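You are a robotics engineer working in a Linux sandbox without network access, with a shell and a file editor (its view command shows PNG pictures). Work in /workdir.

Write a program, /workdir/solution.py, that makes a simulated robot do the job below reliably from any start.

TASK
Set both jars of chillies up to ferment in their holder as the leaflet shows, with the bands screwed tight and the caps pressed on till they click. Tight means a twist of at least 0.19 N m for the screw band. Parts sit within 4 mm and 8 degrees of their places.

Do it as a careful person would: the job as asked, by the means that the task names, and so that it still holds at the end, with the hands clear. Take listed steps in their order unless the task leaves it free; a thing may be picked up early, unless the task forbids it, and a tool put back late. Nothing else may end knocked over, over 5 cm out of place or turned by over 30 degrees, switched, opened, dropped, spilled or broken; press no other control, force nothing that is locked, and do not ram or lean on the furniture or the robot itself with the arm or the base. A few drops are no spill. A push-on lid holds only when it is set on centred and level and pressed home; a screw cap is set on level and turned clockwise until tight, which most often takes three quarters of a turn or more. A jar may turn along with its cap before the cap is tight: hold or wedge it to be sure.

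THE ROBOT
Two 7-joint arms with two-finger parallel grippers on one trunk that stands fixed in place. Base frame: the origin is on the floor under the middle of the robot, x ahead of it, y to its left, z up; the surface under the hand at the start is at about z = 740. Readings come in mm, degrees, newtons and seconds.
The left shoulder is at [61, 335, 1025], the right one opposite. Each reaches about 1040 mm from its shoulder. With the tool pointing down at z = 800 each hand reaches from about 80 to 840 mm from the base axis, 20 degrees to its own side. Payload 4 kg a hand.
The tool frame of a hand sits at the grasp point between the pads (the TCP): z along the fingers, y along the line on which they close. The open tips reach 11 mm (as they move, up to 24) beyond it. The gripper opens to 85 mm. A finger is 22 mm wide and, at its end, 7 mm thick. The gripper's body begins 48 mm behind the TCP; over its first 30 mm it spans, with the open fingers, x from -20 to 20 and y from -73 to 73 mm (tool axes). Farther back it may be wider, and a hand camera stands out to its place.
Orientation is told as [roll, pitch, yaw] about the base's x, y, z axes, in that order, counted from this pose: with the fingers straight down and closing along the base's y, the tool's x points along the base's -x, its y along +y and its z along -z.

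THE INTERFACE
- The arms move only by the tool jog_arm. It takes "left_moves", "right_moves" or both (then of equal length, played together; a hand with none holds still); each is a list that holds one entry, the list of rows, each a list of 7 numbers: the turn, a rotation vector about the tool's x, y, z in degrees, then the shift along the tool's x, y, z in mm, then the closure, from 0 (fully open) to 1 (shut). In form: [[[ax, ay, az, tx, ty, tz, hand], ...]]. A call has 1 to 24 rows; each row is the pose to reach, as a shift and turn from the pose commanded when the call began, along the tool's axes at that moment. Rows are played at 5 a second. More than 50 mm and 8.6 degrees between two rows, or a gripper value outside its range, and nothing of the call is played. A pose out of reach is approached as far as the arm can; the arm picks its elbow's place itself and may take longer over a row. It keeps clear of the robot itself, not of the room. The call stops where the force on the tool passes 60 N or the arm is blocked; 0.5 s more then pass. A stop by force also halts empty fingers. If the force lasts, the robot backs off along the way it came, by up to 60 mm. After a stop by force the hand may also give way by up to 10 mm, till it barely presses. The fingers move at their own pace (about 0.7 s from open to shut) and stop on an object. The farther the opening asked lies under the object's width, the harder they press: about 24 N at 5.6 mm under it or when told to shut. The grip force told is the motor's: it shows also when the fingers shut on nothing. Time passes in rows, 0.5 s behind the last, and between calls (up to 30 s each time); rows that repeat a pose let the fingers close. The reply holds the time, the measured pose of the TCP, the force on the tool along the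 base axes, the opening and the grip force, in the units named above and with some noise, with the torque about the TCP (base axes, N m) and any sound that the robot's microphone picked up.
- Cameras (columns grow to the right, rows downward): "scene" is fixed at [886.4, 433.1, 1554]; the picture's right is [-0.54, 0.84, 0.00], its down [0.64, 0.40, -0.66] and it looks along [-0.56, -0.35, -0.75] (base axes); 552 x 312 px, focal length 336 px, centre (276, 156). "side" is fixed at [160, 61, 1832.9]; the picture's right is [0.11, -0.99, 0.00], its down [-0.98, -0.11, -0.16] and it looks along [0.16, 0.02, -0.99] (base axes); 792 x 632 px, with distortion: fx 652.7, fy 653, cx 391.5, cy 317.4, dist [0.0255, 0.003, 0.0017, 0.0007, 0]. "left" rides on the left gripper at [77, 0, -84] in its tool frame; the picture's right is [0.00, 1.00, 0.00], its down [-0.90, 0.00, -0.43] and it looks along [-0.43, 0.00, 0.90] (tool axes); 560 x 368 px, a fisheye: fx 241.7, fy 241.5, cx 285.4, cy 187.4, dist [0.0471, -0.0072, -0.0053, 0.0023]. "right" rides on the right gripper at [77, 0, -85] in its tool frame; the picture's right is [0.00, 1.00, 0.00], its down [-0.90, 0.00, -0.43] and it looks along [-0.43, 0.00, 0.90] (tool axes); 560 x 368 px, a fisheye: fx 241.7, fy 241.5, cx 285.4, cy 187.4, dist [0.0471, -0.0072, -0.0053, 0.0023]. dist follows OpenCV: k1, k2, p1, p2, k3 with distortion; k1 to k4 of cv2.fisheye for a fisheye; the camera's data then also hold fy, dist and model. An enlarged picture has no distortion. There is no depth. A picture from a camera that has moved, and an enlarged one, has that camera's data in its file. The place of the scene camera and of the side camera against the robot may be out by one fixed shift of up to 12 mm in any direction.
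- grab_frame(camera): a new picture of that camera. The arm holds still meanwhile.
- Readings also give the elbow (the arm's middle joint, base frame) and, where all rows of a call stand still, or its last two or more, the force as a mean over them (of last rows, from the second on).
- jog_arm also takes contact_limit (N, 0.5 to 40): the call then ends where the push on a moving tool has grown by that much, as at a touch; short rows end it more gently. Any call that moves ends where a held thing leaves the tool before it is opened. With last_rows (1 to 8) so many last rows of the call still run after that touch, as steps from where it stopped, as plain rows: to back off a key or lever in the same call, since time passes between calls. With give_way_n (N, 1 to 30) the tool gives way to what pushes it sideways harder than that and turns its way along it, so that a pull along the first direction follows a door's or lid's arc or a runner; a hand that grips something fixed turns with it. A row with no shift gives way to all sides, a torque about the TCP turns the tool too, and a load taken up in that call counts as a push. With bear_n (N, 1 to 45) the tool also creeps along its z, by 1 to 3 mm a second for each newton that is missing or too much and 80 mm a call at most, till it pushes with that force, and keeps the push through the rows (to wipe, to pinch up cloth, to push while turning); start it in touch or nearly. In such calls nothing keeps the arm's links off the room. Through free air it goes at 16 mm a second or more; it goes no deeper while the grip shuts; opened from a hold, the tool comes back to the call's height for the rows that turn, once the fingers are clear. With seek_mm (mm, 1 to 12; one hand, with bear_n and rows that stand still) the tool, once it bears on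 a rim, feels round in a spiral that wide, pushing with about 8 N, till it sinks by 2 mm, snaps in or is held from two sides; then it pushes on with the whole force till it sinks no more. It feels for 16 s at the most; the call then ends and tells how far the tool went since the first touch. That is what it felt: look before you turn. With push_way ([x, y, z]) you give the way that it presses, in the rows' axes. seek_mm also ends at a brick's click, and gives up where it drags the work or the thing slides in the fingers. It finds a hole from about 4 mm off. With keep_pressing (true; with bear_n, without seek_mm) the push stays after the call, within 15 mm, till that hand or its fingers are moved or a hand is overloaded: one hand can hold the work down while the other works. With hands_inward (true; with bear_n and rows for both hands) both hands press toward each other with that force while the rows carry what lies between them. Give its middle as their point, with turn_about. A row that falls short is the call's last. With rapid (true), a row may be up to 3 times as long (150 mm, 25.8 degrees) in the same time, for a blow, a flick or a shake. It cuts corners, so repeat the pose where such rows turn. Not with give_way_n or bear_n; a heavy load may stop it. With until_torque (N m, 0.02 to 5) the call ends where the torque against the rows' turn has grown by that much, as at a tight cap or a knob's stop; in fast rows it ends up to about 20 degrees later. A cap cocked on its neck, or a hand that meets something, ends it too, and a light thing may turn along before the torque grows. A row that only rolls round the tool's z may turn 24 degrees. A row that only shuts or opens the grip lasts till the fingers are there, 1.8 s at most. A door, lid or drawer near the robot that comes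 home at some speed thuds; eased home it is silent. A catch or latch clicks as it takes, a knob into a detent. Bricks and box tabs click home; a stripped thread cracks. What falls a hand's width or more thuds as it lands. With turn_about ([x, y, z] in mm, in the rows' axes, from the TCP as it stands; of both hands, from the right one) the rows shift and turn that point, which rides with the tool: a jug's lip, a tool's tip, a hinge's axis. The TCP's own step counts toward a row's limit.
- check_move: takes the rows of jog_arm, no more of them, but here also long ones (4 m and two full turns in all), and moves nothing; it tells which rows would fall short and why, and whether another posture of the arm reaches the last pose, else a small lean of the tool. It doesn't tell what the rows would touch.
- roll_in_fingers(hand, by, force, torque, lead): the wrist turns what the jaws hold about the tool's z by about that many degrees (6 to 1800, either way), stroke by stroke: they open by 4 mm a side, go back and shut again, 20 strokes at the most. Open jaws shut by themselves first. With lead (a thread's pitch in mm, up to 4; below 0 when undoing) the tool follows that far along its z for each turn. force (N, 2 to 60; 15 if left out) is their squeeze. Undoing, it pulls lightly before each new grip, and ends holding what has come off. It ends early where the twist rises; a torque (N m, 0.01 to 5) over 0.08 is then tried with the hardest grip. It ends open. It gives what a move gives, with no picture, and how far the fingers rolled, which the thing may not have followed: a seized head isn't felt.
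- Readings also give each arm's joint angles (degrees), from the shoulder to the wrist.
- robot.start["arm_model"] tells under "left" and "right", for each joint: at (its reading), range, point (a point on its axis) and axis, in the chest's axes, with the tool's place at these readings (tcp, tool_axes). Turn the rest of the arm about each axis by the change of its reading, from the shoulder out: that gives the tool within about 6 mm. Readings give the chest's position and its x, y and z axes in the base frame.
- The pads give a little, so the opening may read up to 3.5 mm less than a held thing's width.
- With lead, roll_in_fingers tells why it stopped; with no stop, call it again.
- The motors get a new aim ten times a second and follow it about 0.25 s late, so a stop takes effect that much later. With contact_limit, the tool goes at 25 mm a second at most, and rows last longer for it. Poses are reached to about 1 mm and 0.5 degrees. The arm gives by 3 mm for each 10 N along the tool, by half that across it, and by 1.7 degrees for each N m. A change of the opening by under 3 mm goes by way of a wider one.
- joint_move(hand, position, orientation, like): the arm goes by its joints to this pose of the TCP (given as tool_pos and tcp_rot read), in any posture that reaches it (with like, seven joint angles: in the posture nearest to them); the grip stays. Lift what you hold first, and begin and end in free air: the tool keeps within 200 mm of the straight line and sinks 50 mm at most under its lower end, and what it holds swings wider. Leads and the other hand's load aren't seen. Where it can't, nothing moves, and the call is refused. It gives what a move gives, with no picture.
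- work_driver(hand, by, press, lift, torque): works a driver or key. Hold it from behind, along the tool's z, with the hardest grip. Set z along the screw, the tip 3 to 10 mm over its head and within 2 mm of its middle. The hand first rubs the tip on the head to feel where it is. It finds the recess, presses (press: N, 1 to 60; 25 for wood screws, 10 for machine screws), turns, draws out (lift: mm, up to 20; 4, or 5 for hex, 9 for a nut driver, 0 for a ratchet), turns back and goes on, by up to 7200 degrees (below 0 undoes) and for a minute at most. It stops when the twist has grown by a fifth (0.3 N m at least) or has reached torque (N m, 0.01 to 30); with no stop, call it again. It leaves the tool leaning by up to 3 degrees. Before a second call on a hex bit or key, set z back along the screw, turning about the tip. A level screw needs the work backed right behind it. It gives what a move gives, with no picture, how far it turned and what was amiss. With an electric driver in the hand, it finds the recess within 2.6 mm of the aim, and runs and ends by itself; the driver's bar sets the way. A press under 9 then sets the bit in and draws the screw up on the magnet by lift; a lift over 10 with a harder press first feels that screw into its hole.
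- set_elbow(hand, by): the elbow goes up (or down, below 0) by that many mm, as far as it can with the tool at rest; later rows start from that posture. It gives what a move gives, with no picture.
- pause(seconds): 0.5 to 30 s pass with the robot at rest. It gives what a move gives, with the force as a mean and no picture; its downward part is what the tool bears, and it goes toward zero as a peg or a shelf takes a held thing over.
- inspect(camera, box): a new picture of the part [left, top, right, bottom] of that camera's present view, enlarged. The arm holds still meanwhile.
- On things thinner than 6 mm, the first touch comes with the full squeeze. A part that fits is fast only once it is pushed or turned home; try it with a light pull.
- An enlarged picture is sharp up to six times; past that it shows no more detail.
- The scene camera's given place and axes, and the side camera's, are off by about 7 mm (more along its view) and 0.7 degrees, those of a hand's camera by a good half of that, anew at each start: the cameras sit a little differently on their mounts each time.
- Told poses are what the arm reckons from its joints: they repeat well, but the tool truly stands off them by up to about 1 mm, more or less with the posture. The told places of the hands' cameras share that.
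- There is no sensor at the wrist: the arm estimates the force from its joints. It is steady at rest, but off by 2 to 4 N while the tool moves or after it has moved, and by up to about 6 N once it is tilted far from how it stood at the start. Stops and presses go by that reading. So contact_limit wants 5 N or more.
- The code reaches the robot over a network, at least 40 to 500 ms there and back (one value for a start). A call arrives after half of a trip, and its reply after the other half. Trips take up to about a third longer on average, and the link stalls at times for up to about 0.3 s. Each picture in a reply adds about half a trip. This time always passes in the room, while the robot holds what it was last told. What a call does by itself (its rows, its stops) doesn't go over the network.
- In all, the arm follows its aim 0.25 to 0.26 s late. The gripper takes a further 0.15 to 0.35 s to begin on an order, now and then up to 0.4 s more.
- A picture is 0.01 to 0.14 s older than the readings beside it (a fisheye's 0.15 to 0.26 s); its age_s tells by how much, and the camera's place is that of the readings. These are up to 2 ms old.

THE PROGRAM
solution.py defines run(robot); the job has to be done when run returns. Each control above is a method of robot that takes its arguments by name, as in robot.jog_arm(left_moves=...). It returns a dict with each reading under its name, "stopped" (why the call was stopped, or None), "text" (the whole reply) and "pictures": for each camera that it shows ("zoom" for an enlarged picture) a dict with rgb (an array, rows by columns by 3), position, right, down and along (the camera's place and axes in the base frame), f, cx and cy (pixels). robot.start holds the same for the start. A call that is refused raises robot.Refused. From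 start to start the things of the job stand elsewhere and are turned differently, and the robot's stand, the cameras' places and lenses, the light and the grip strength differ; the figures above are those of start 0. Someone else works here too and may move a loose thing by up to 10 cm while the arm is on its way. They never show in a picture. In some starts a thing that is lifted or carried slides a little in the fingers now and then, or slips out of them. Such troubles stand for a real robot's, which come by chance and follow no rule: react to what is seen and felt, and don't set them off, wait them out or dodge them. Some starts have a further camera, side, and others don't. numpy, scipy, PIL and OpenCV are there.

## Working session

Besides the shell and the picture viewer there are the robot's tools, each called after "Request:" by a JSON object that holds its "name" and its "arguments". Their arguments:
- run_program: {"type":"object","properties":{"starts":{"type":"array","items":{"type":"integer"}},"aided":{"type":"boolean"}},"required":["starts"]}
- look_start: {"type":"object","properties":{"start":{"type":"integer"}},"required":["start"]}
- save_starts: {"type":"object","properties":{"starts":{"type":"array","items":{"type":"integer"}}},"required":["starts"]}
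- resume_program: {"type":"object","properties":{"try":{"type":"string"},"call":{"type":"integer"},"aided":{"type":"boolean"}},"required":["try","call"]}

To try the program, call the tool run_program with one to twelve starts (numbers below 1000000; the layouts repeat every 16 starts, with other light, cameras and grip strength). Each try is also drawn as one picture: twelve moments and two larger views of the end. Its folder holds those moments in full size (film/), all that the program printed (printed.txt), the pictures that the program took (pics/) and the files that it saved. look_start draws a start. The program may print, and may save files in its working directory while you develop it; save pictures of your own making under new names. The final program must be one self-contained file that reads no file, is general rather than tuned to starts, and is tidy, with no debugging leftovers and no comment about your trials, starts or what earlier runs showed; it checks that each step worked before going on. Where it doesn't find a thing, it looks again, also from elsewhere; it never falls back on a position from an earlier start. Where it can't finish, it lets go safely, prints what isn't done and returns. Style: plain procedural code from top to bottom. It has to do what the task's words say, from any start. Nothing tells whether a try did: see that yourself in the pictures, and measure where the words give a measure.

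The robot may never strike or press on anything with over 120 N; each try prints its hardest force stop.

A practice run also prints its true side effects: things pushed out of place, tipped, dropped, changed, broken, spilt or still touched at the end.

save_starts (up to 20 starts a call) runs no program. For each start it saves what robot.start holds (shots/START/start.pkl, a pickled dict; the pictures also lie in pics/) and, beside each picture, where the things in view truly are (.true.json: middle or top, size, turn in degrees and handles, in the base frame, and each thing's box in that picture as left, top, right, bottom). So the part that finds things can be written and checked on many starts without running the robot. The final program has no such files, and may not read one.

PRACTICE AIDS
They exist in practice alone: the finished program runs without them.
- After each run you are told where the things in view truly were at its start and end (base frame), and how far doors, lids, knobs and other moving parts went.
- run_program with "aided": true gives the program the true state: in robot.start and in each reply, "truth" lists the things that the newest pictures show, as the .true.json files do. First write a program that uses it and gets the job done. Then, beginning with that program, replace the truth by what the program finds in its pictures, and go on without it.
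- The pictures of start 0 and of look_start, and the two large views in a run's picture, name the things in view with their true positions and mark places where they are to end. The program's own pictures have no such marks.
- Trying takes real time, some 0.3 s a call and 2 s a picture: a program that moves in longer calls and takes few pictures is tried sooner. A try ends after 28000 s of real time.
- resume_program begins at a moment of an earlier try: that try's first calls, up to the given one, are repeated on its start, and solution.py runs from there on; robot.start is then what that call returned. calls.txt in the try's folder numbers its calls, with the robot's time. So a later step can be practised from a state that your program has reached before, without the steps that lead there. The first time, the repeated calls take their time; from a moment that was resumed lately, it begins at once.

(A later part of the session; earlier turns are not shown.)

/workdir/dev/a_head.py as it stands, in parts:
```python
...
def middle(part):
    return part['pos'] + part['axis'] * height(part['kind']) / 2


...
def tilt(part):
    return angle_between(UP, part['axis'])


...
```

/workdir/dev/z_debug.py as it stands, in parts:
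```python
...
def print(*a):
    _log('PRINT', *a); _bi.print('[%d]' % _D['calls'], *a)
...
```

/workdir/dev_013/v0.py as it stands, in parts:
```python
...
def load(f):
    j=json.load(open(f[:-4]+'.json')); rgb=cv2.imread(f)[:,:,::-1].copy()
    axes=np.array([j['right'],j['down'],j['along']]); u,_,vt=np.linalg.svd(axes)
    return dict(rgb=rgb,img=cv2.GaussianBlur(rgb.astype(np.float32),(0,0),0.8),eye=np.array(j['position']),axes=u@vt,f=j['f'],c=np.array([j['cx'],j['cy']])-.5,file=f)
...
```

```bash
cd /workdir; cat dev/d_task.py
```

```text
# ---------------------------------------------------------------- looking round

# Views of the board from either end: ahead of its middle, towards the hand's side, and the camera's side.
SURVEYS = [[(0, 100, 1), (0, 300, 1)], [(-90, 330, -1), (90, 150, -1)], [(70, 380, 1), (-70, 30, -1)]]


def find_holder(arm):
    for x, y in ((450, 100), (500, -80), (450, 280), (330, 60)):
        move(arm, within_reach(arm, pose_of([x, y, 1100], -90)), hold=2)
        holder = spot_holder(snapshot(arm, np.array([x + 70, y - 40, HOLDER_Z]), 400))
        if holder is not None:
            return holder
    raise Mishap('the holder is not to be seen')


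def calibrate(arm, world):
    """Takes the camera's mounting error and its white from views of the holder."""
    views = [(-90, 330, 20), (-90, 225, 20), (-180, 225, 20), (-270, 225, 20), (-270, 330, 20)]
    centre, pics = on_holder(world['holder'], [0, 0, 0]), {}
    for view in sorted(views, key=lambda v: -arm['sign'] * possible_yaw(arm, centre, v[0])):
        pose = view_pose(arm, centre, *view)
        move(arm, pose if pics else raised(arm, pose, arm['goal'][2]), pose, hold=2)
        pics[view] = snapshot(arm, centre, 125)
    mount, holder, quality = fit_holder(list(pics.values()), world['holder'], 24, mount_free=True)
    if quality < .4:
        raise Mishap("the holder's edges do not show")
    patch = on_holder(holder, circle(15, 0, 20)[0])[None]
    white = np.mean([np.median(sample(pic['image'], project(remounted(pic, mount), patch))[0], 0)
                     for pic in pics.values()], 0)
    arm.update(mount=mount, white=200 * white / white[1])
    world['holder'] = holder


def read_labels(arm, world):
    """The two stacks to be built, each with its side of the holder and its jar."""
    front = on_holder(world['holder'], [-HOLDER_HALF[0], 0, -15])
    for distance, slant in ((290, 28), (330, 38), (270, 20)):
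        travel(arm, world, view_pose(arm, front, 0, distance, slant))
        votes = red_side(snapshot(arm, front, 110), world['holder'])
        if abs(votes) > .1:
            side = np.sign(votes)
            return [dict(side=side, jar='red jar', parts=[]), dict(side=-side, jar='green jar', parts=[])]
    raise Mishap("the holder's labels cannot be read")


def still_loose(world):
    """How many parts of each kind are not yet in place."""
    placed = [part['kind'] for stack in world['stacks'] for part in stack['parts']]
    counts = {'red jar': 1, 'green jar': 1, **dict.fromkeys(ON_EACH_JAR, 2)}
    return {kind: n - placed.count(kind) for kind, n in counts.items() if n > placed.count(kind)}


def of_kind(parts, kind):
    return [part for part in parts if part['kind'] == kind]


def update_loose(world, pics, grid, known):
    """Adds what the pictures show to the known parts, and lists the best of them as the loose ones."""
    wanted = still_loose(world)
    parts = strongest(known + [part for pic in pics for kind in wanted for part in detect(pic, world, kind, grid)])
    if sum(tilt(cup) < 45 for cup in of_kind(parts, 'cup')) < wanted.get('cup', 0):
        parts = strongest(parts + [part for pic in pics for part in detect(pic, world, 'cup', grid, lying=True)])
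    world['loose'] = parts


def survey_pictures(arm, world, views):
    pics = []
    for ahead, aside, camera_side in sorted(views, key=lambda view: view[1]):
        point = on_holder(world['holder'], [ahead - 50, arm['sign'] * aside, -25])
        pose = view_pose(arm, point, -90 * arm['sign'] * camera_side, 420, 13)
        move(arm, raised(arm, arm['goal'], 1000), pose, hold=2)
        pics.append(snapshot(arm, point, 400))
    return pics


def complete(world, kinds):
    return all(len(of_kind(world['loose'], kind)) >= still_loose(world)[kind] for kind in kinds)


def survey(arms, world, rounds, kinds):
    """Looks over the whole board, from one set of viewpoints after another, till these kinds are all found."""
    for views in rounds:
        for arm in sorted(arms, key=lambda arm: arm['parked']):
            if complete(world, kinds):
                return
            make_way(arms, arm)
            update_loose(world, survey_pictures(arm, world, views), table_grid(world), world['loose'])


def table_grid(world):
    return plan_grid(world['holder'], (360, 560), 2)


def get_bearings(arms):
    """Calibrates both cameras, and finds the holder, the board, the leaflet and the parts."""
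    make_way(arms, arms[0])
    world = dict(holder=find_holder(arms[0]), fixtures=np.empty((0, 4)), loose=[], stacks=[])
    pics = []
    for arm in arms:
        make_way(arms, arm)
        calibrate(arm, world)
        world['stacks'] = world['stacks'] or read_labels(arm, world)
        pics += survey_pictures(arm, world, SURVEYS[0])
    grid = table_grid(world)
    world.update(board=find_board(pics, grid), leaflet=find_leaflet(pics, grid, world['holder']))
    update_loose(world, pics, grid, [])
    survey(arms, world, SURVEYS[1:], still_loose(world))
    world['fixtures'] = find_fixtures(pics, grid, world)
    return world


# ---------------------------------------------------------------- taking a part

def grasp_options(arm, part):
    """Poses (cost, pose) that put the pads on either side of the part, whatever stands in the way."""
    (width, level), slope = SHAPES[part['kind']]['grip'], tilt(part)
    if slope > 60:
        holds = [(share * height(part['kind']), sink) for sink in (8, 4) for share in (.8, .62)]
        pitches = (40, 50, 60, 75, 90)
    else:
        holds, pitches = [(level, 0), (level, -3)], (0, slope / 2, slope) if slope > 5 else (0,)
    for spin in bearing(part['axis']) * (slope > 5) + np.arange(0, 360, 90 if slope > 60 else 15):
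        for pitch in {sign * p for p in pitches for sign in (-1, 1)}:
            frame = turn(lean_to(part['axis'])) @ turn(spin * UP) @ DOWN @ turn([0, pitch, 0])
            for rank, (level, sink) in enumerate(holds):
                pos = part['pos'] + level * part['axis'] - (fingertip(width) - sink) * frame[:, 2]
                pose = pose_from(pos, frame, easy_yaw(arm, pos))
                lean, twist = np.linalg.norm(pose[4:]), abs(pose[3] - easy_yaw(arm, pos))
                if lean < 52 and twist < YAW_RANGE:
                    yield .6 * rank + .04 * abs(pitch) + .01 * lean + .002 * abs(pose[3] - arm['goal'][3]), pose


def backed_off(pose, part, gap):
    """The grasp drawn back along the fingers till their tips are this far from the part."""
    along = frame_of(pose)[:, 2]
    depth = ((surface(part) - pose[:3]) @ along).min()
    return shifted(pose, (depth - gap - fingertip(SHAPES[part['kind']]['grip'][0])) * along)


def hover_pose(arm, pose, part):
    return raised(arm, backed_off(pose, part, 45), 858)


def plan_grasp(arm, world, part):
    """The best grasp that is clear and in reach, and the opening for it; None if there is none."""
    width, cloud = SHAPES[part['kind']]['grip'][0], obstacles(world, but=part)
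    floor = plan_grid(middle(part), (100, 100), 4).reshape(-1, 3)
    floor[:, 2] = ground(world['board'] + [0, 0, 2], floor)
    cloud = np.vstack([cloud[np.hypot(*(cloud[:, :2] - part['pos'][:2]).T) < 260], with_margin(floor, 1.5)])
    options = []
    for cost, pose in grasp_options(arm, part):
        if np.linalg.norm(wrist_offset(arm, backed_off(pose, part, 10))) < WRIST_REACH + 10:
            for extra, penalty in ((18, 0), (8, 1)):
                share = min(room(cloud, pose, width + extra, width), 1)
                if share > .1:
                    options.append((cost + penalty + 6 * (1 - share), pose, width + extra))
    refused = []
    for _, pose, opening in sorted(options, key=lambda option: option[0]):
        if len(refused) < 14 and all(np.abs(pose - other)[3:].max() > 4 for other in refused):
            if reachable(arm, route(arm, world, hover_pose(arm, pose, part)) + [pose]):
                return pose, opening
            refused.append(pose)
    return None


def grounded(world, part):
    """A part that stands flat on the ground, with its height and axis made exact."""
    if tilt(part) < 4 and abs(hover_gap(world['board'], part)) < 4:
        part = dict(part, axis=UP)
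        return dict(part, pos=part['pos'] - hover_gap(world['board'], part) * UP)
    return part


def look_closely(arm, world, part):
    """Notes what stands around a part now, and returns a picture of the part and its pose in it."""
    kind, centre = part['kind'], middle(part)
    known = [dict(p, score=p['score'] / 2) if np.abs(middle(p) - centre)[:2].max() < 110 else p for p in world['loose']]
    update_loose(world, [snapshot(arm, centre, 400)], plan_grid(centre, (140, 140), 2), known)
    pic = snapshot(arm, centre, 26 + height(kind) / 2 + radius(kind) / 2)
    found = detect(pic, world, kind, plan_grid(centre, (45, 45), 1.5), lying=kind == 'cup' and tilt(part) > 45)
    if hover_gap(world['board'], part) > 8:
        found = [fit([pic], part, 4)]
    world['loose'] = [p for p in world['loose'] if p['kind'] != kind or not overlap(p, part)]
    seen = max(found, key=lambda p: p['score'], default=None)
    if not seen or seen['score'] < GOOD_SCORE:
        raise Mishap(f'the {kind} is not where it was')
    seen = fit([pic], seen, 1.3, (30, 3, 10))
    world['loose'] = strongest([dict(seen, score=1)] + world['loose'])
    return pic, seen


def flipped(part):
    return dict(part, pos=top(part), axis=-part['axis'])


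def closed_end(arm, world, bell):
    """The way a lying bell's closed end points: its open end shows dark."""
    brightness = []
    for guess in (bell, flipped(bell)):
        travel(arm, world, view_pose(arm, guess['pos'], bearing(guess['axis']), 220, 27))
        pic = snapshot(arm, middle(guess), 45)
        guess = fit([pic], slide(pic, guess, 6), 3, (30, 3, 5))
        end, side = (circle(2.5, 0, 12)[0] @ turn(lean_to(guess['axis'])).T + centre
                     for centre in (guess['pos'] + 3 * UP, middle(guess) + 8 * UP))
        values = sample(pic['image'][..., 0], project(pic, np.array([end, side]))).mean(1)
        brightness.append(values[0] / max(values[1], .01))
    return bell['axis'] * (1 if brightness[0] < brightness[1] else -1)


def approach(arm, world, part):
    """Hovers over a part till it is measured from where it will be taken; returns the picture, part and grasp."""
    pic, way = None, None
    for _ in range(4):
        if part['kind'] == 'bell' and tilt(part) > 60:
            way = closed_end(arm, world, part) if way is None else way
            part = part if part['axis'] @ way > 0 else flipped(part)
        grasp = plan_grasp(arm, world, grounded(world, part))
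        if grasp is None:
            break
        hover, arm['opening'] = hover_pose(arm, grasp[0], part), min(grasp[1], 85)
        if pic and np.abs(hover - arm['goal']).max() < 12:
            return pic, part, grasp[0]
        travel(arm, world, hover)
        pic, part = look_closely(arm, world, part)
    raise Mishap(f"no clear grasp of the {part['kind']} was found")


def take(arm, world, part):
    kind = part['kind']
    first_pic, part, grasp = approach(arm, world, part)
    planned = grounded(world, part)
    move(arm, backed_off(grasp, part, 12), step=25, hold=2)
    pic = snapshot(arm, middle(part), 20 + height(kind) / 2 + radius(kind) / 2)
    part = grounded(world, fit([first_pic, pic], part, 2, (30, 3, 10)))
    if rate(pic, fit([pic], part, 1.3)) < GOOD_SCORE / 2:
        raise Mishap(f'the {kind} is not where it was')
    level = SHAPES[kind]['grip'][1]
    grasp = shifted(grasp, part['pos'] - planned['pos'] + level * (part['axis'] - planned['axis']))
    move(arm, backed_off(grasp, part, 8), grasp, step=5, contact_limit=8)
    if np.linalg.norm((arm['pose'] - grasp)[:3]) > 3:
        raise Mishap(f'the fingers met something beside the {kind}')
    opening = arm['opening']
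    set_fingers(arm, 0)
    if abs(arm['width'] + .7 - SHAPES[kind]['grip'][0]) > 3.5:
        set_fingers(arm, opening)
        raise Mishap(f'the fingers did not close on the {kind}')
    held = in_hand(arm, part)
    arm['held'] = dict(held, pos=held['pos'] - [0, (held['pos'] + level * held['axis'])[1], 0])
    world['loose'] = [p for p in world['loose'] if not overlap(p, part)]
    move(arm, shifted(arm['goal'], 30 * UP), step=15)


# ---------------------------------------------------------------- putting it in place

def pocket(world, stack):
    return on_holder(world['holder'], [0, stack['side'] * POCKET_OFFSET, POCKET_FLOOR_Z - HOLDER_Z])


def stack_top(stack):
    return max([HOLDER_Z] + [top(part)[2] for part in stack['parts']])


def measure_held(arm):
    """Looks at how the part lies in the fingers, where it may have slid or tipped."""
    part, frame = carried(arm), frame_of(arm['pose'])
    pic = snapshot(arm, middle(part), 20 + height(part['kind']) / 2 + radius(part['kind']) / 2)
    pads = part['pos'] + SHAPES[part['kind']]['grip'][1] * part['axis']
    best = fit([pic], part, 2, (10, 10, 10))
    for slid, tipped in [(s, t) for t in (0, -8, 8, -16, 16) for s in (0, 4, 8)] * int(best['score'] < .75):
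        tip = turn(tipped * frame[:, 1])
        guess = dict(part, pos=pads + tip @ (part['pos'] - pads) - slid * UP, axis=tip @ part['axis'])
        guess = fit([pic], slide(pic, guess, 4.5), 3, (10, 10, 10))
        best = guess if guess['score'] > best['score'] + .05 else best
    if best['score'] > GOOD_SCORE:
        arm['held'] = in_hand(arm, best)


def sight_target(arm, world, stack):
    """The middle (x, y) of what is to take the held part, seen past that part."""
    below = {'band': 'lid', 'cup': 'lid', 'bell': 'cup', 'cap': 'cup'}.get(arm['held']['kind'])
    if below:
        part = of_kind(stack['parts'], below)[0]
        part = dict(part, kind='grommet') if below == 'lid' else part
        pic = snapshot(arm, top(part), 40)
        hide(pic, surface(carried(arm)))
        seen = fit([pic], part, 3, (30, .5, 1))
        if seen['score'] > GOOD_SCORE:
            return top(seen)[:2]
        if below == 'cup':
            return top(part)[:2]
    pic = snapshot(arm, on_holder(world['holder'], [0, stack['side'] * 30, 0]), 130)
    for part in [carried(arm)] + [part for s in world['stacks'] for part in s['parts']]:
        hide(pic, surface(part))
    _, holder, quality = fit_holder([pic], world['holder'], 10)
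    if quality < .2:
        raise Mishap('the holder is not where it was')
    world['holder'] = holder
    return pocket(world, stack)[:2]


def upright_pose(arm, foot, yaw):
    """The hand's pose that stands the held part upright with its foot here."""
    pose = pose_of([0, 0, 0], yaw)
    pose[4:] = -lean_to(carried(arm, pose)['axis'])
    return shifted(pose, foot - carried(arm, pose)['pos'])


def placing_yaw(arm, world, foot):
    """A yaw at which the hand, leaning as the held part needs, is clear and in reach."""
    if np.linalg.norm(upright_pose(arm, foot, 0)[4:]) < 10:
        return arm['goal'][3]
    cloud, easy = obstacles(world), easy_yaw(arm, foot)
    poses = [upright_pose(arm, foot + 8 * UP, yaw) for yaw in easy + np.arange(-180, 181, 20)]
    poses = [pose for pose in poses if room(cloud, pose, arm['width'] + 14, arm['width']) > 1]
    for pose in sorted(poses, key=lambda p: abs(np.linalg.norm(wrist_offset(arm, p)) - 520) + .5 * abs(p[3] - easy)):
        if reachable(arm, route(arm, world, pose) + [shifted(pose, -25 * UP)]):
            return pose[3]
    raise Mishap(f"the {arm['held']['kind']} cannot be turned upright")


def release_height(arm, stack, yaw):
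    """How low the held part's foot is to go: to its seat, or till the fingers near the mouth it drops into."""
    kind = arm['held']['kind']
    seat = POCKET_FLOOR_Z + SHAPES[kind]['seat']
    if kind not in ('weight', 'bell'):
        return seat
    pose = upright_pose(arm, np.zeros(3), yaw)
    lowest = min((pose[:3] + frame_of(pose) @ [x, 0, fingertip(arm['width'])])[2] for x in (-11, 11))
    return max(seat, stack_top(stack) + (-3 if kind == 'weight' else 3) - lowest)


def lower(arm, level):
    """Lowers the held part till its foot is at this level or it touches; returns how far it stayed above."""
    for limit in (6, 7):
        above = carried(arm)['pos'][2] - level
        reply = move(arm, shifted(arm['goal'], -above * UP), step=3, contact_limit=limit)
        if not reply['stopped'] or carried(arm)['pos'][2] - level < 5:
            break
    return carried(arm)['pos'][2] - level


def press(arm, force, hold=3):
    """Presses straight down."""
    move(arm, hold=hold, bear_n=force, push_way=(-UP @ frame_of(arm['goal'])).tolist())


def press_till_click(arm, forces):
    for force in forces:
        press(arm, force)
        if arm['clicked']:
            return True
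    return False


def let_go(arm):
    kind, arm['held'] = arm['held']['kind'], None
    set_fingers(arm, SHAPES[kind]['grip'][0] + (6 if kind == 'weight' else 14))
    move(arm, shifted(arm['goal'], 35 * UP), step=12)


def put(arm, world, stack):
    """Puts the held part onto the stack and lets go; returns where it should be now."""
    kind, centre = arm['held']['kind'], pocket(world, stack)
    for nudge in ((0, 0), (0, 0), (1.5, 0), (-1.5, 0), (0, 1.5), (0, -1.5)):
        view = pose_of([centre[0] - 38, centre[1], 0], -180)
        lowest = min(surface(carried(arm, view))[:, 2].min(), -fingertip(arm['width']))
        travel(arm, world, within_reach(arm, shifted(view, (stack_top(stack) + 38 - lowest) * UP)))
        measure_held(arm)
        foot = np.r_[sight_target(arm, world, stack) + nudge, stack_top(stack)]
        yaw = placing_yaw(arm, world, foot)
        if np.linalg.norm(upright_pose(arm, foot, yaw)[4:]) > 10:
            travel(arm, world, upright_pose(arm, foot + 30 * UP, yaw))
        move(arm, upright_pose(arm, foot + 25 * UP, yaw), upright_pose(arm, foot + 5 * UP, yaw), step=15)
        level, overshoot = release_height(arm, stack, yaw), 0 if kind in ('weight', 'bell') else 3
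        arm['clicked'] = False
        above = lower(arm, level - overshoot) - overshoot
        if kind == 'cap':
            stack['clicked'] = press_till_click(arm, (10, 19))
        if above < 2.5 or kind == 'cap':
            let_go(arm)
            return dict(kind=kind, pos=np.r_[foot[:2], POCKET_FLOOR_Z + SHAPES[kind]['seat']], axis=UP)
        move(arm, shifted(arm['goal'], 25 * UP), step=12)
    raise Mishap(f'the {kind} does not go into its place')


def set_down(arm, world, near):
    """Stands the held part on the free spot of the board that is nearest to a place."""
    grid = plan_grid(world['holder'], (200, 360), 10).reshape(-1, 3) + BOARD_Z * UP
    grid = grid[(grid[:, :2] @ world['board'][:, :2].T - world['board'][:, 2]).max(1) < -35]
    crowding = np.maximum(85 - cKDTree(obstacles(world)[:, :2]).query(grid[:, :2])[0], 0)
    stretch = np.maximum(np.hypot(*(grid - arm['shoulder'])[:, :2].T) - 630, 0)
    foot = grid[np.argmin(np.hypot(*(grid - near)[:, :2].T) + 20 * (crowding + stretch))]
    yaw = placing_yaw(arm, world, foot + 10 * UP)
    travel(arm, world, upright_pose(arm, foot + 25 * UP, yaw))
    measure_held(arm)
    move(arm, upright_pose(arm, foot + 10 * UP, yaw), step=10)
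    lower(arm, BOARD_Z - 3)
    world['loose'].insert(0, dict(carried(arm), score=1))
    let_go(arm)


def look_at_placed(arm, world, part):
    """The best fit of a part that was just put in place; if it does not show, it is sought from other sides."""
    best = dict(part, score=0)
    for yaw, slant in ((arm['goal'][3], 22), (-100, 28), (-260, 28)):
        distance = 185 if part['kind'] == 'weight' else 165
        travel(arm, world, view_pose(arm, top(part), yaw, distance, slant))
        pic = snapshot(arm, middle(part), 22 + height(part['kind']) / 2 + radius(part['kind']) / 2)
        jar = 'jar' in part['kind']
        guesses = [fit([pic], part, 3, (30, .1, .2) if jar else (30, 3, 4))]
        if guesses[0]['score'] < .6 and not jar:
            guesses += [fit([pic], slide(pic, dict(part, pos=part['pos'] + z * UP), 9), 4) for z in (0, 5, 10)]
        best = max([best] + guesses, key=lambda p: p['score'])
        if best['score'] > GOOD_SCORE:
            break
    return best


def sits_right(part, meant):
    shift = part['pos'] - meant['pos']
    return np.hypot(*shift[:2]) < 4 and abs(shift[2]) < 3.5 and tilt(part) < 7


# ---------------------------------------------------------------- bands and caps

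BAND_SCREWED_DOWN = 89.5
TIGHT, TOO_TIGHT = .22, .8


def roll(arm, by, swing=15, **options):
    return move(arm, arm['goal'] + pose_of([0, 0, 0], by), swing=swing, **options)


def screw_down(arm, band, strokes):
    """Turns the band by its side, pressing lightly so that the jar stays until the band is down."""
    (width, level), seated = SHAPES['band']['grip'], POCKET_FLOOR_Z + BAND_SCREWED_DOWN
    yaw, arm['opening'] = easy_yaw(arm, band['pos']) + 130, width + 16
    for stroke in range(strokes):
        foot = np.r_[band['pos'][:2], max(band['pos'][2] - 3 * stroke, seated)]
        grasp = pose_of(foot + (level + fingertip(width)) * UP, yaw)
        move(arm, shifted(np.r_[grasp[:3], arm['goal'][3], 0, 0, 0], 25 * UP), step=20)
        roll(arm, yaw - arm['goal'][3])
        move(arm, grasp, step=8, hold=1)
        set_fingers(arm, 0)
        if abs(arm['width'] - width) > 4:
            set_fingers(arm, width + 16)
            raise Mishap('the fingers did not close on the band')
        roll(arm, -250, swing=11, bear_n=8)
        set_fingers(arm, width + 16)
    move(arm, shifted(arm['goal'], 35 * UP), step=12)
    return dict(band, pos=np.r_[band['pos'][:2], seated])


def touch_top(arm, part, opening, yaw):
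    """Sets the fingertips onto the top of a part."""
    arm['opening'] = opening
    pose = pose_of(top(part) + fingertip(opening) * UP, yaw)
    move(arm, shifted(np.r_[pose[:3], arm['goal'][3:]], 30 * UP), shifted(pose, 30 * UP), hold=2)
    move(arm, shifted(pose, 8 * UP), step=10)
    move(arm, shifted(pose, -4 * UP), step=3, contact_limit=6)


def lift_off(arm):
    press(arm, 3, hold=2)
    return move(arm, shifted(arm['goal'], 35 * UP), step=10)


def tighten(arm, band):
    """Turns the band by its top, pressing so hard that the jar is wedged on the pocket's floor; returns the twist."""
    twists, torque = [], arm['side'] + '_wrist_torque'
    for force in (32, 38):
        touch_top(arm, band, 36, easy_yaw(arm, band['pos']) + 15)
        press(arm, force)
        reply = roll(arm, -30, swing=4, bear_n=force, until_torque=TOO_TIGHT)
        free = lift_off(arm)
        twists.append(TOO_TIGHT if 'torque' in (reply['stopped'] or '') else reply[torque][2] - free[torque][2])
    return np.mean(twists)


def press_home(arm, cap):
    arm['clicked'] = False
    touch_top(arm, cap, 10, arm['goal'][3])
    clicked = press_till_click(arm, (20, 32))
    lift_off(arm)
    return clicked


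# ---------------------------------------------------------------- the job

def span(arm, point):
    return np.hypot(*(point - arm['shoulder'])[:2])


def ranked_arms(arms, part, place):
    """The arms that reach the part, first the one that has least to stretch to it and to its place."""
    able = [arm for arm in arms if span(arm, part['pos']) < 700] or arms
    return sorted(able, key=lambda arm: max(span(arm, part['pos']), span(arm, place), 520) + 20 * arm['parked'])


def fetch_and_put(arm, world, stack, part):
    """One try at bringing a loose part onto the stack."""
    kind, place = part['kind'], pocket(world, stack)
    take(arm, world, part)
    if span(arm, place) > 680:
        set_down(arm, world, place)
        raise Mishap(f'the {kind} is handed over by way of the board')
    meant = put(arm, world, stack)
    seen = look_at_placed(arm, world, meant)
    if kind == 'cap' and not stack['clicked'] and seen['score'] > GOOD_SCORE and tilt(seen) < 10:
        stack['clicked'] = press_home(arm, seen)
        seen = look_at_placed(arm, world, meant)
    if seen['score'] < GOOD_SCORE:
        raise Mishap(f'the {kind} does not show in its place')
    if not sits_right(seen, meant):
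        world['loose'].insert(0, dict(seen, score=1))
        raise Mishap(f'the {kind} sits askew')
    stack['parts'].append(dict(meant, pos=np.r_[seen['pos'][:2], meant['pos'][2]]))


def recover(arm, world):
    """Gets the hand free after a mishap; what it holds is stood on the board."""
    try:
        move(arm, raised(arm, arm['goal'], min(arm['goal'][2] + 40, 1000)), step=15)
        if arm['held']:
            set_down(arm, world, arm['pose'][:3])
    except (Mishap, arm['robot'].Refused) as trouble:
        print(f'While getting clear: {trouble}')


def add_part(arms, world, stack, kind):
    """Brings the next part onto a stack, trying again after a mishap; returns the arm that did it, or None."""
    failures = 0
    for attempt in range(8):
        arm = min(arms, key=lambda arm: arm['parked'])
        try:
            survey(arms, world, SURVEYS, [kind])
            parts = of_kind(world['loose'], kind)[:still_loose(world)[kind]]
            if not parts:
                return None
            part = max(parts, key=lambda p: stack['side'] * p['pos'][1] + 1000 * (p['pos'][2] > HOLDER_Z))
            able = ranked_arms(arms, part, pocket(world, stack))
            arm = able[failures // 2 % len(able)]
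            make_way(arms, arm)
            fetch_and_put(arm, world, stack, part)
            return arm
        except (Mishap, arm['robot'].Refused) as trouble:
            print(f"{stack['jar']}: {trouble}")
            failures += 1
            recover(arm, world)
    return None


def close_band(arm, world, stack):
    """Screws the stack's band down and tight; True if it is."""
    for strokes in (4, 2, 2):
        try:
            meant = screw_down(arm, stack['parts'][-1], strokes)
            seen = look_at_placed(arm, world, meant)
            stack['parts'][-1] = dict(seen, axis=UP) if seen['score'] > GOOD_SCORE else meant
            if sits_right(seen, meant) and tighten(arm, dict(meant, pos=np.r_[seen['pos'][:2], meant['pos'][2]])) > TIGHT:
                return True
        except (Mishap, arm['robot'].Refused) as trouble:
            print(f"{stack['jar']}: {trouble}")
            recover(arm, world)
    return False


def assemble(arms, world):
    """Works through the leaflet's steps, each for both jars; returns what is left undone."""
    undone, stacks = [], sorted(world['stacks'], key=lambda stack: stack['side'])
    for step in ['jar'] + ON_EACH_JAR:
        for stack in list(stacks):
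            arm = add_part(arms, world, stack, stack['jar'] if step == 'jar' else step)
            if arm is None:
                undone.append(f"{stack['jar']}: the {step} and all after it are not in place")
                stacks = [other for other in stacks if other is not stack]
            elif step == 'band' and not close_band(arm, world, stack):
                undone.append(f"{stack['jar']}: the band may not be tight")
            elif step == 'cap' and not stack['clicked']:
                undone.append(f"{stack['jar']}: the cap was not heard to click")
        stacks.reverse()
    return undone


def run(robot):
    arms = [new_arm(robot, 'left'), new_arm(robot, 'right')]
    try:
        undone = assemble(arms, get_bearings(arms))
    except (Mishap, robot.Refused) as trouble:
        undone = [f'the jars are not set up: {trouble}']
    for arm in arms:
        park(arm)
    print('Not done: ' + '; '.join(undone) if undone else 'Both jars are set up.')
```

```bash
cd /workdir; cat dev/z_debug.py; cat dev/rp.py; cat dev/L.sh
```

```text
# ======== development wrappers
import pickle as _pk, time as _tm, json as _js, builtins as _bi, traceback as _tb
np.set_printoptions(precision=1, suppress=True, linewidth=220)
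_D = dict(calls=0, t=0, truth=[], npic=0, world=None, arms=None)
def _log(*a):
    with open('log.txt', 'a') as f: f.write('%4d %6.1f ' % (_D['calls'], _D['t']) + ' '.join(map(str, a)) + '\n')
def print(*a):
    _log('PRINT', *a); _bi.print('[%d]' % _D['calls'], *a)
class _Rob:
    def __init__(s, r): s.r = r; s.start = r.start; s.Refused = r.Refused
    def __getattr__(s, n):
        def f(**k):
            _D['calls'] += 1
            try: r = getattr(s.r, n)(**k)
            except s.r.Refused as e: _log('REFUSED', n, e); raise
            _D['t'] = r.get('time', _D['t']) or _D['t']; _D['last'] = r
            if r.get('truth'): T = r['truth']; _D['truth'] = T['things'] if isinstance(T, dict) else T
            if n == 'inspect': _D['npic'] += 1
            if n == 'check_move' and 'every row is in reach' not in r['text']: _log('  CHECK', r['text'][:330].replace('\n', ' | '))
            return r
        return f
def _kind(n): return n[:-11] + ' jar' if n.endswith('jar') else n.split()[-1]
def _desc(p):
    s = '%s %s tilt %.1f score %.2f' % (p['kind'], p['pos'], tilt(p), p.get('score', -1))
    T = [t for t in _D['truth'] if _kind(t['name']) == p['kind']]
    if T:
        t = min(T, key=lambda t: np.linalg.norm(middle(p) - t['centre'])); s += ' | err %s tilt %s yaw %s' % (middle(p) - t['centre'], t.get('tilt'), t.get('yaw'))
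    return s
def _wrap(name, after=None, before=None):
    f = globals()[name]
    def g(*a, **k):
        if before: before(*a, **k)
        t0 = _tm.process_time(); r = f(*a, **k)
        if after: after(r, _tm.process_time() - t0, *a, **k)
        return r
    globals()[name] = g
def _mv(r, dt, arm, *w, **k):
    s = arm['side']; h = [l for l in r['text'].split('\n') if 'heard' in l or 'seek' in l or 'short' in l]
    _log('   mv', s[0], arm['pose'][:6], 'e', (arm['pose'] - w[-1])[:3] if w else '', 'F', r[s + '_contact_force'], 'Tz', r[s + '_wrist_torque'][2], 'w', arm['width'],
         {a: b for a, b in k.items() if a not in ('step', 'hold', 'swing', 'push_way')} or '', (r['stopped'] or '')[:70], h or '')
_wrap('move', _mv)
def _snap(r, dt, arm, *a):
    r['n'] = _D['npic']
    with open('snaps.pkl', 'ab') as f: _pk.dump(dict(n=_D['npic'], call=_D['calls'], arm={k: v for k, v in arm.items() if k not in ('robot', 'camera')}, args=a, truth=_D['truth'], by=_tb.extract_stack()[-3].name,
                                                     world=_D['world'] and {k: v for k, v in _D['world'].items() if k != 'fixtures'}), f)
_wrap('snapshot', _snap)
_wrap('fit_holder', lambda r, dt, *a, **k: _log('  holder', np.round(r[0], 2).tolist(), np.round(r[1], 2).tolist(), 'q %.2f cpu %.1f' % (r[2], dt)))
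_wrap('red_side', lambda r, dt, *a: _log('  labels %.2f' % r))
def _ul(r, dt, world, pics, grid, known):
    _D['world'] = world; _log('  loose', len(world['loose']), 'of', sum(still_loose(world).values()), 'cpu %.1f' % dt)
    if grid.shape[0] > 300:
        for p in world['loose']: _log('     ', _desc(p))
        _log('     leaflet', world['leaflet'])
_wrap('update_loose', _ul)
_wrap('plan_grasp', lambda r, dt, arm, world, part: _log('  grasp', r and (r[0], r[1]), 'cpu %.1f' % dt))
_wrap('look_closely', lambda r, dt, *a: _log('  CLOSE', _desc(r[1]), 'cpu %.1f' % dt))
_wrap('closed_end', lambda r, dt, *a: _log('  closed end', r))
_wrap('measure_held', lambda r, dt, arm: _log('  HELD', _desc(carried(arm)), 'tool', arm['held']['pos'], np.degrees(arm['held']['axis'][:2])), lambda arm: _log('  prior', arm['held']['pos'], np.degrees(arm['held']['axis'][:2])))
_wrap('sight_target', lambda r, dt, arm, world, stack: _log('  TARGET', r, 'pocket', pocket(world, stack)[:2]))
_wrap('lower', lambda r, dt, arm, level: _log('  LOWER above %.1f' % r, 'foot', carried(arm)['pos'] - [0, 0, 762]))
_wrap('look_at_placed', lambda r, dt, arm, world, part: _log('  PLACED', _desc(r), 'shift', r['pos'] - part['pos']))
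def _yaws(arm, band):
    if _D['truth']:
        _real_snapshot(arm, middle(band), 70); _log('  YAWS', [(_kind(t['name']), t['yaw']) for t in _D['truth'] if np.hypot(*(t['centre'] - band['pos'])[:2]) < 10 and _kind(t['name']) in ('band', 'red jar', 'green jar')])
_real_snapshot = snapshot
def _rl(r, dt, arm, by, **k):
    if 'bear_n' in k and _D['truth']:
        p = arm['pose'][:3] - 20 * UP
        _real_snapshot(arm, p, 90); y = {_kind(t['name'])[-3:]: t['yaw'] for t in _D['truth'] if np.hypot(*(t['centre'] - p)[:2]) < 20}
        _log('  ROLL', k['bear_n'], y.get('jar'), y.get('and'), 'rel', (y.get('and', 0) - y.get('jar', 0)) % 360, 'Tz', r[arm['side'] + '_wrist_torque'][2], r['stopped'] or '')
_wrap('roll', _rl)
_wrap('tighten', lambda r, dt, arm, band: (_log('  TIGHT', r), _yaws(arm, band)), _yaws)
def _save(arms, world, stack, kind):
    _log('=====', stack['jar'], kind)
    _pk.dump(([{k: v for k, v in a.items() if k != 'robot'} for a in arms], world), open('state_%d.pkl' % _D['calls'], 'wb'))
_wrap('add_part', None, _save)
_run = run
def run(robot):
    robot = _Rob(robot)
    try:
        if _RESUME:
            arms, world = _pk.load(open(_RESUME[0], 'rb')); _D['world'] = world
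            for a in arms: a['robot'] = robot; a.setdefault('adrift', True); a.setdefault('clicked', False)
            for side, kind in _RESUME[1]:
                stack = [s for s in world['stacks'] if s['jar'][0] == side][0]
                arm = add_part(arms, world, stack, kind)
                if kind == 'band': close_band(arm, world, stack)
        else: _run(robot)
    except Exception: print(_tb.format_exc())
_RESUME = None
# offline replay of snapshots
import sys,pickle,json,glob,time,os
import numpy as np, cv2
np.set_printoptions(precision=2,suppress=True,linewidth=200)
exec(''.join(open('/workdir/dev/'+f).read() for f in ('a_head.py','b_vis.py','c_arm.py','d_task.py')))
sys.path.insert(0,'/workdir/dev'); from mont import mont
def raw(f):
    j=json.load(open(f[:-4]+'.json')); j['rgb']=cv2.imread(f)[:,:,::-1].copy(); return j
_S={}
def snaps(d):
    d=d if '/' in d else '/workdir/runs/'+d
    if d not in _S:
        L=[]
        with open(d+'/snaps.pkl','rb') as f:
            while 1:
                try: L.append(pickle.load(f))
                except EOFError: break
        F=sorted(glob.glob(d+'/pics/*zoom.png'), key=lambda f:int(os.path.basename(f).split('_')[0]))
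        for s in L: s['file']=F[s['n']-1]; s['run']=os.path.basename(d)
        _S[d]=L
    return _S[d]
def at(d,call): return [s for s in snaps(d) if s['call']==call][0]
class Fake:
    def __init__(s,r): s.r=r
    def inspect(s,**k): return {'pictures':{'zoom':s.r}}
def getpic(s):
    r=raw(s['file']); arm=dict(s['arm'],robot=Fake(r),camera=dict(cx=280,cy=180,f=240,rgb=np.zeros((368,560,3))))
    p=snapshot(arm,*s['args'][:2]); p['rgb']=r['rgb']; return p
def kindof(n): return n[:-11]+' jar' if n.endswith('jar') else n.split()[-1]
def truths(s,kind=None): return [dict(t,kind=kindof(t['name'])) for t in s['truth'] if kindof(t['name']) in SHAPES and kind in (None,kindof(t['name']))]
def tpart(t): return dict(kind=t['kind'],pos=np.array(t['centre'])-height(t['kind'])/2*UP,axis=UP)
def draw(pic,part,im=None,col=(0,255,0),rad=12):
    im=pic['rgb'].copy() if im is None else im
    for u in project(pic,match(pic,part,1)[0]): cv2.circle(im,tuple((u*16).round().astype(int)),rad,col,-1,cv2.LINE_AA,4)
    return im
def state(d,call): return pickle.load(open('/workdir/runs/%s/state_%d.pkl'%(d,call),'rb'))
def show(items,out='/tmp/m.png',cols=4,size=320):
    S=[at(d,c) for d,c in items]; mont([s['file'] for s in S],out,cols,size,['%s %d %s'%(s['run'],s['call'],s['by']) for s in S])
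#!/bin/bash
# L.sh run from to [width]
awk -v a=$2 -v b=$3 '$1>=a && $1<=b' /workdir/runs/$1/log.txt | grep -v "  prior\|  loose\|^.\{12\}      [a-z]\|  holder" | sed 's/  */ /g; s/np.float64//g; s/array//g; s/stopped in row/STOP/; s/contact_limit/cl/' | cut -c1-${4:-165}
```

```bash
cd /workdir; ls -la /tmp/cand.pkl; cat > /tmp/an1.py <<'E'
exec(open('/workdir/dev/rp.py').read())
C=pickle.load(open('/tmp/cand.pkl','rb'))
print(len(C)); print(C[0][:3], C[0][3][:1], C[0][4][:1])
import collections
T=collections.defaultdict(list);F=collections.defaultdict(list)
for run,call,by,cands,truth in C:
    for p in cands:
        k=p['kind']+(' L' if tilt(p)>60 else '')
        same=[t for t in truth if t['kind']==p['kind'] and np.linalg.norm(middle(p)-t['centre'])<7]
        if same: T[k].append((p['edges'],p['colours'],p['score'],run,call,by))
        else:
            near=min(truth,key=lambda t:np.linalg.norm((middle(p)-t['centre'])[:2])) if truth else None
            d=np.linalg.norm((middle(p)-near['centre'])[:2]) if near else 999
            F[k].append((p['edges'],p['colours'],p['score'],run,call,by,near and near['kind'],round(d)))
for k in sorted(set(T)|set(F)):
    for nm,D in (('true',T),('false',F)):
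        a=np.array([x[:3] for x in D[k]]).reshape(-1,3)
        if len(a): print('%-10s %-5s n=%3d'%(k,nm,len(a)),'score',np.percentile(a[:,2],[0,5,25,50,75,95,100]),'edges',np.percentile(a[:,0],[0,5,50,95,100]),'col',np.percentile(a[:,1],[0,5,50,95]))
E
python3 /tmp/an1.py
```

```text
-rw-r--r-- 1 agent agent 1279315 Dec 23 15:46 /tmp/cand.pkl
279
('013_start0', 18, 'survey_pictures') [{'kind': 'red jar', 'pos': array([572.17, 419.44, 747.77]), 'axis': array([-0.01, -0.  ,  1.  ]), 'edges': np.float64(0.7980392160354648), 'colours': np.float64(0.9899139404296875), 'score': np.float64(0.7804383479132626)}] [{'name': 'red chilli jar', 'centre': [574.0, 419.0, 800.0], 'size': [58.0, 58.0, 100.0], 'yaw': -80.0, 'tilt': 0, 'foot_top_z': [750.0, 850.0], 'kind': 'red jar'}]
band       true  n=166 score [0.56 0.7  0.86 0.93 0.96 1.   1.  ] edges [0.78 0.85 0.96 1.   1.  ] col [0.15 0.51 1.   1.  ]
band       false n= 17 score [0.4  0.41 0.42 0.49 0.75 0.88 0.88] edges [0.57 0.62 0.72 0.94 0.96] col [0.1  0.11 0.57 0.98]
bell       true  n=181 score [0.47 0.66 0.92 0.98 1.   1.   1.  ] edges [0.69 0.78 0.98 1.   1.  ] col [0.25 0.52 1.   1.  ]
bell       false n= 34 score [0.4  0.41 0.43 0.54 0.79 0.9  0.96] edges [0.55 0.61 0.76 0.9  1.  ] col [0.08 0.09 0.56 1.  ]
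bell L     true  n= 33 score [0.7  0.73 0.84 0.87 0.92 0.97 0.97] edges [0.77 0.78 0.93 1.   1.  ] col [0.88 0.89 1.   1.  ]
bell L     false n=132 score [0.4  0.41 0.45 0.57 0.72 0.89 0.95] edges [0.53 0.62 0.8  0.97 1.  ] col [0.   0.17 0.49 1.  ]
cap        true  n=273 score [0.76 0.86 0.93 0.97 1.   1.   1.  ] edges [0.76 0.87 0.97 1.   1.  ] col [0.86 1.   1.   1.  ]
cap        false n=304 score [0.4  0.42 0.52 0.64 0.72 0.83 1.  ] edges [0.42 0.53 0.71 0.88 1.  ] col [0.1  0.33 0.91 1.  ]
cup        true  n= 91 score [0.79 0.83 0.9  0.94 0.96 0.98 0.99] edges [0.79 0.83 0.94 0.99 0.99] col [0.94 0.97 1.   1.  ]
cup        false n=109 score [0.4  0.41 0.45 0.51 0.56 0.71 0.91] edges [0.43 0.48 0.59 0.8  0.91] col [0.   0.16 0.73 1.  ]
cup L      true  n=  5 score [0.69 0.7  0.71 0.72 0.88 0.89 0.89] edges [0.83 0.84 0.86 0.92 0.92] col [0.67 0.68 0.79 1.  ]
cup L      false n=857 score [0.4  0.42 0.49 0.57 0.64 0.76 0.9 ] edges [0.43 0.5  0.66 0.82 0.93] col [0.   0.45 1.   1.  ]
green jar  true  n= 66 score [0.32 0.37 0.49 0.57 0.73 0.85 0.89] edges [0.38 0.41 0.61 0.85 0.89] col [0.53 0.62 0.99 1.  ]
green jar  false n=  2 score [0.43 0.43 0.43 0.43 0.43 0.44 0.44] edges [0.44 0.44 0.45 0.46 0.46] col [1. 1. 1. 1.]
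lid        true  n=158 score [0.8  0.87 0.93 0.97 0.98 1.   1.  ] edges [0.85 0.89 0.97 1.   1.  ] col [0.76 0.88 1.   1.  ]
lid        false n=137 score [0.4  0.41 0.43 0.46 0.5  0.57 0.62] edges [0.4  0.45 0.61 0.81 0.85] col [0.   0.13 0.59 1.  ]
red jar    true  n= 66 score [0.32 0.34 0.45 0.58 0.7  0.84 0.89] edges [0.39 0.44 0.64 0.85 0.91] col [0.49 0.57 0.95 1.  ]
red jar    false n=  1 score [0.64 0.64 0.64 0.64 0.64 0.64 0.64] edges [0.64 0.64 0.64 0.64 0.64] col [1. 1. 1. 1.]
weight     true  n=120 score [0.65 0.77 0.84 0.88 0.93 0.96 0.99] edges [0.71 0.78 0.89 0.97 0.99] col [0.62 1.   1.   1.  ]
weight     false n=468 score [0.4  0.43 0.5  0.56 0.62 0.72 0.89] edges [0.41 0.46 0.61 0.78 0.94] col [0.08 0.47 1.   1.  ]
```

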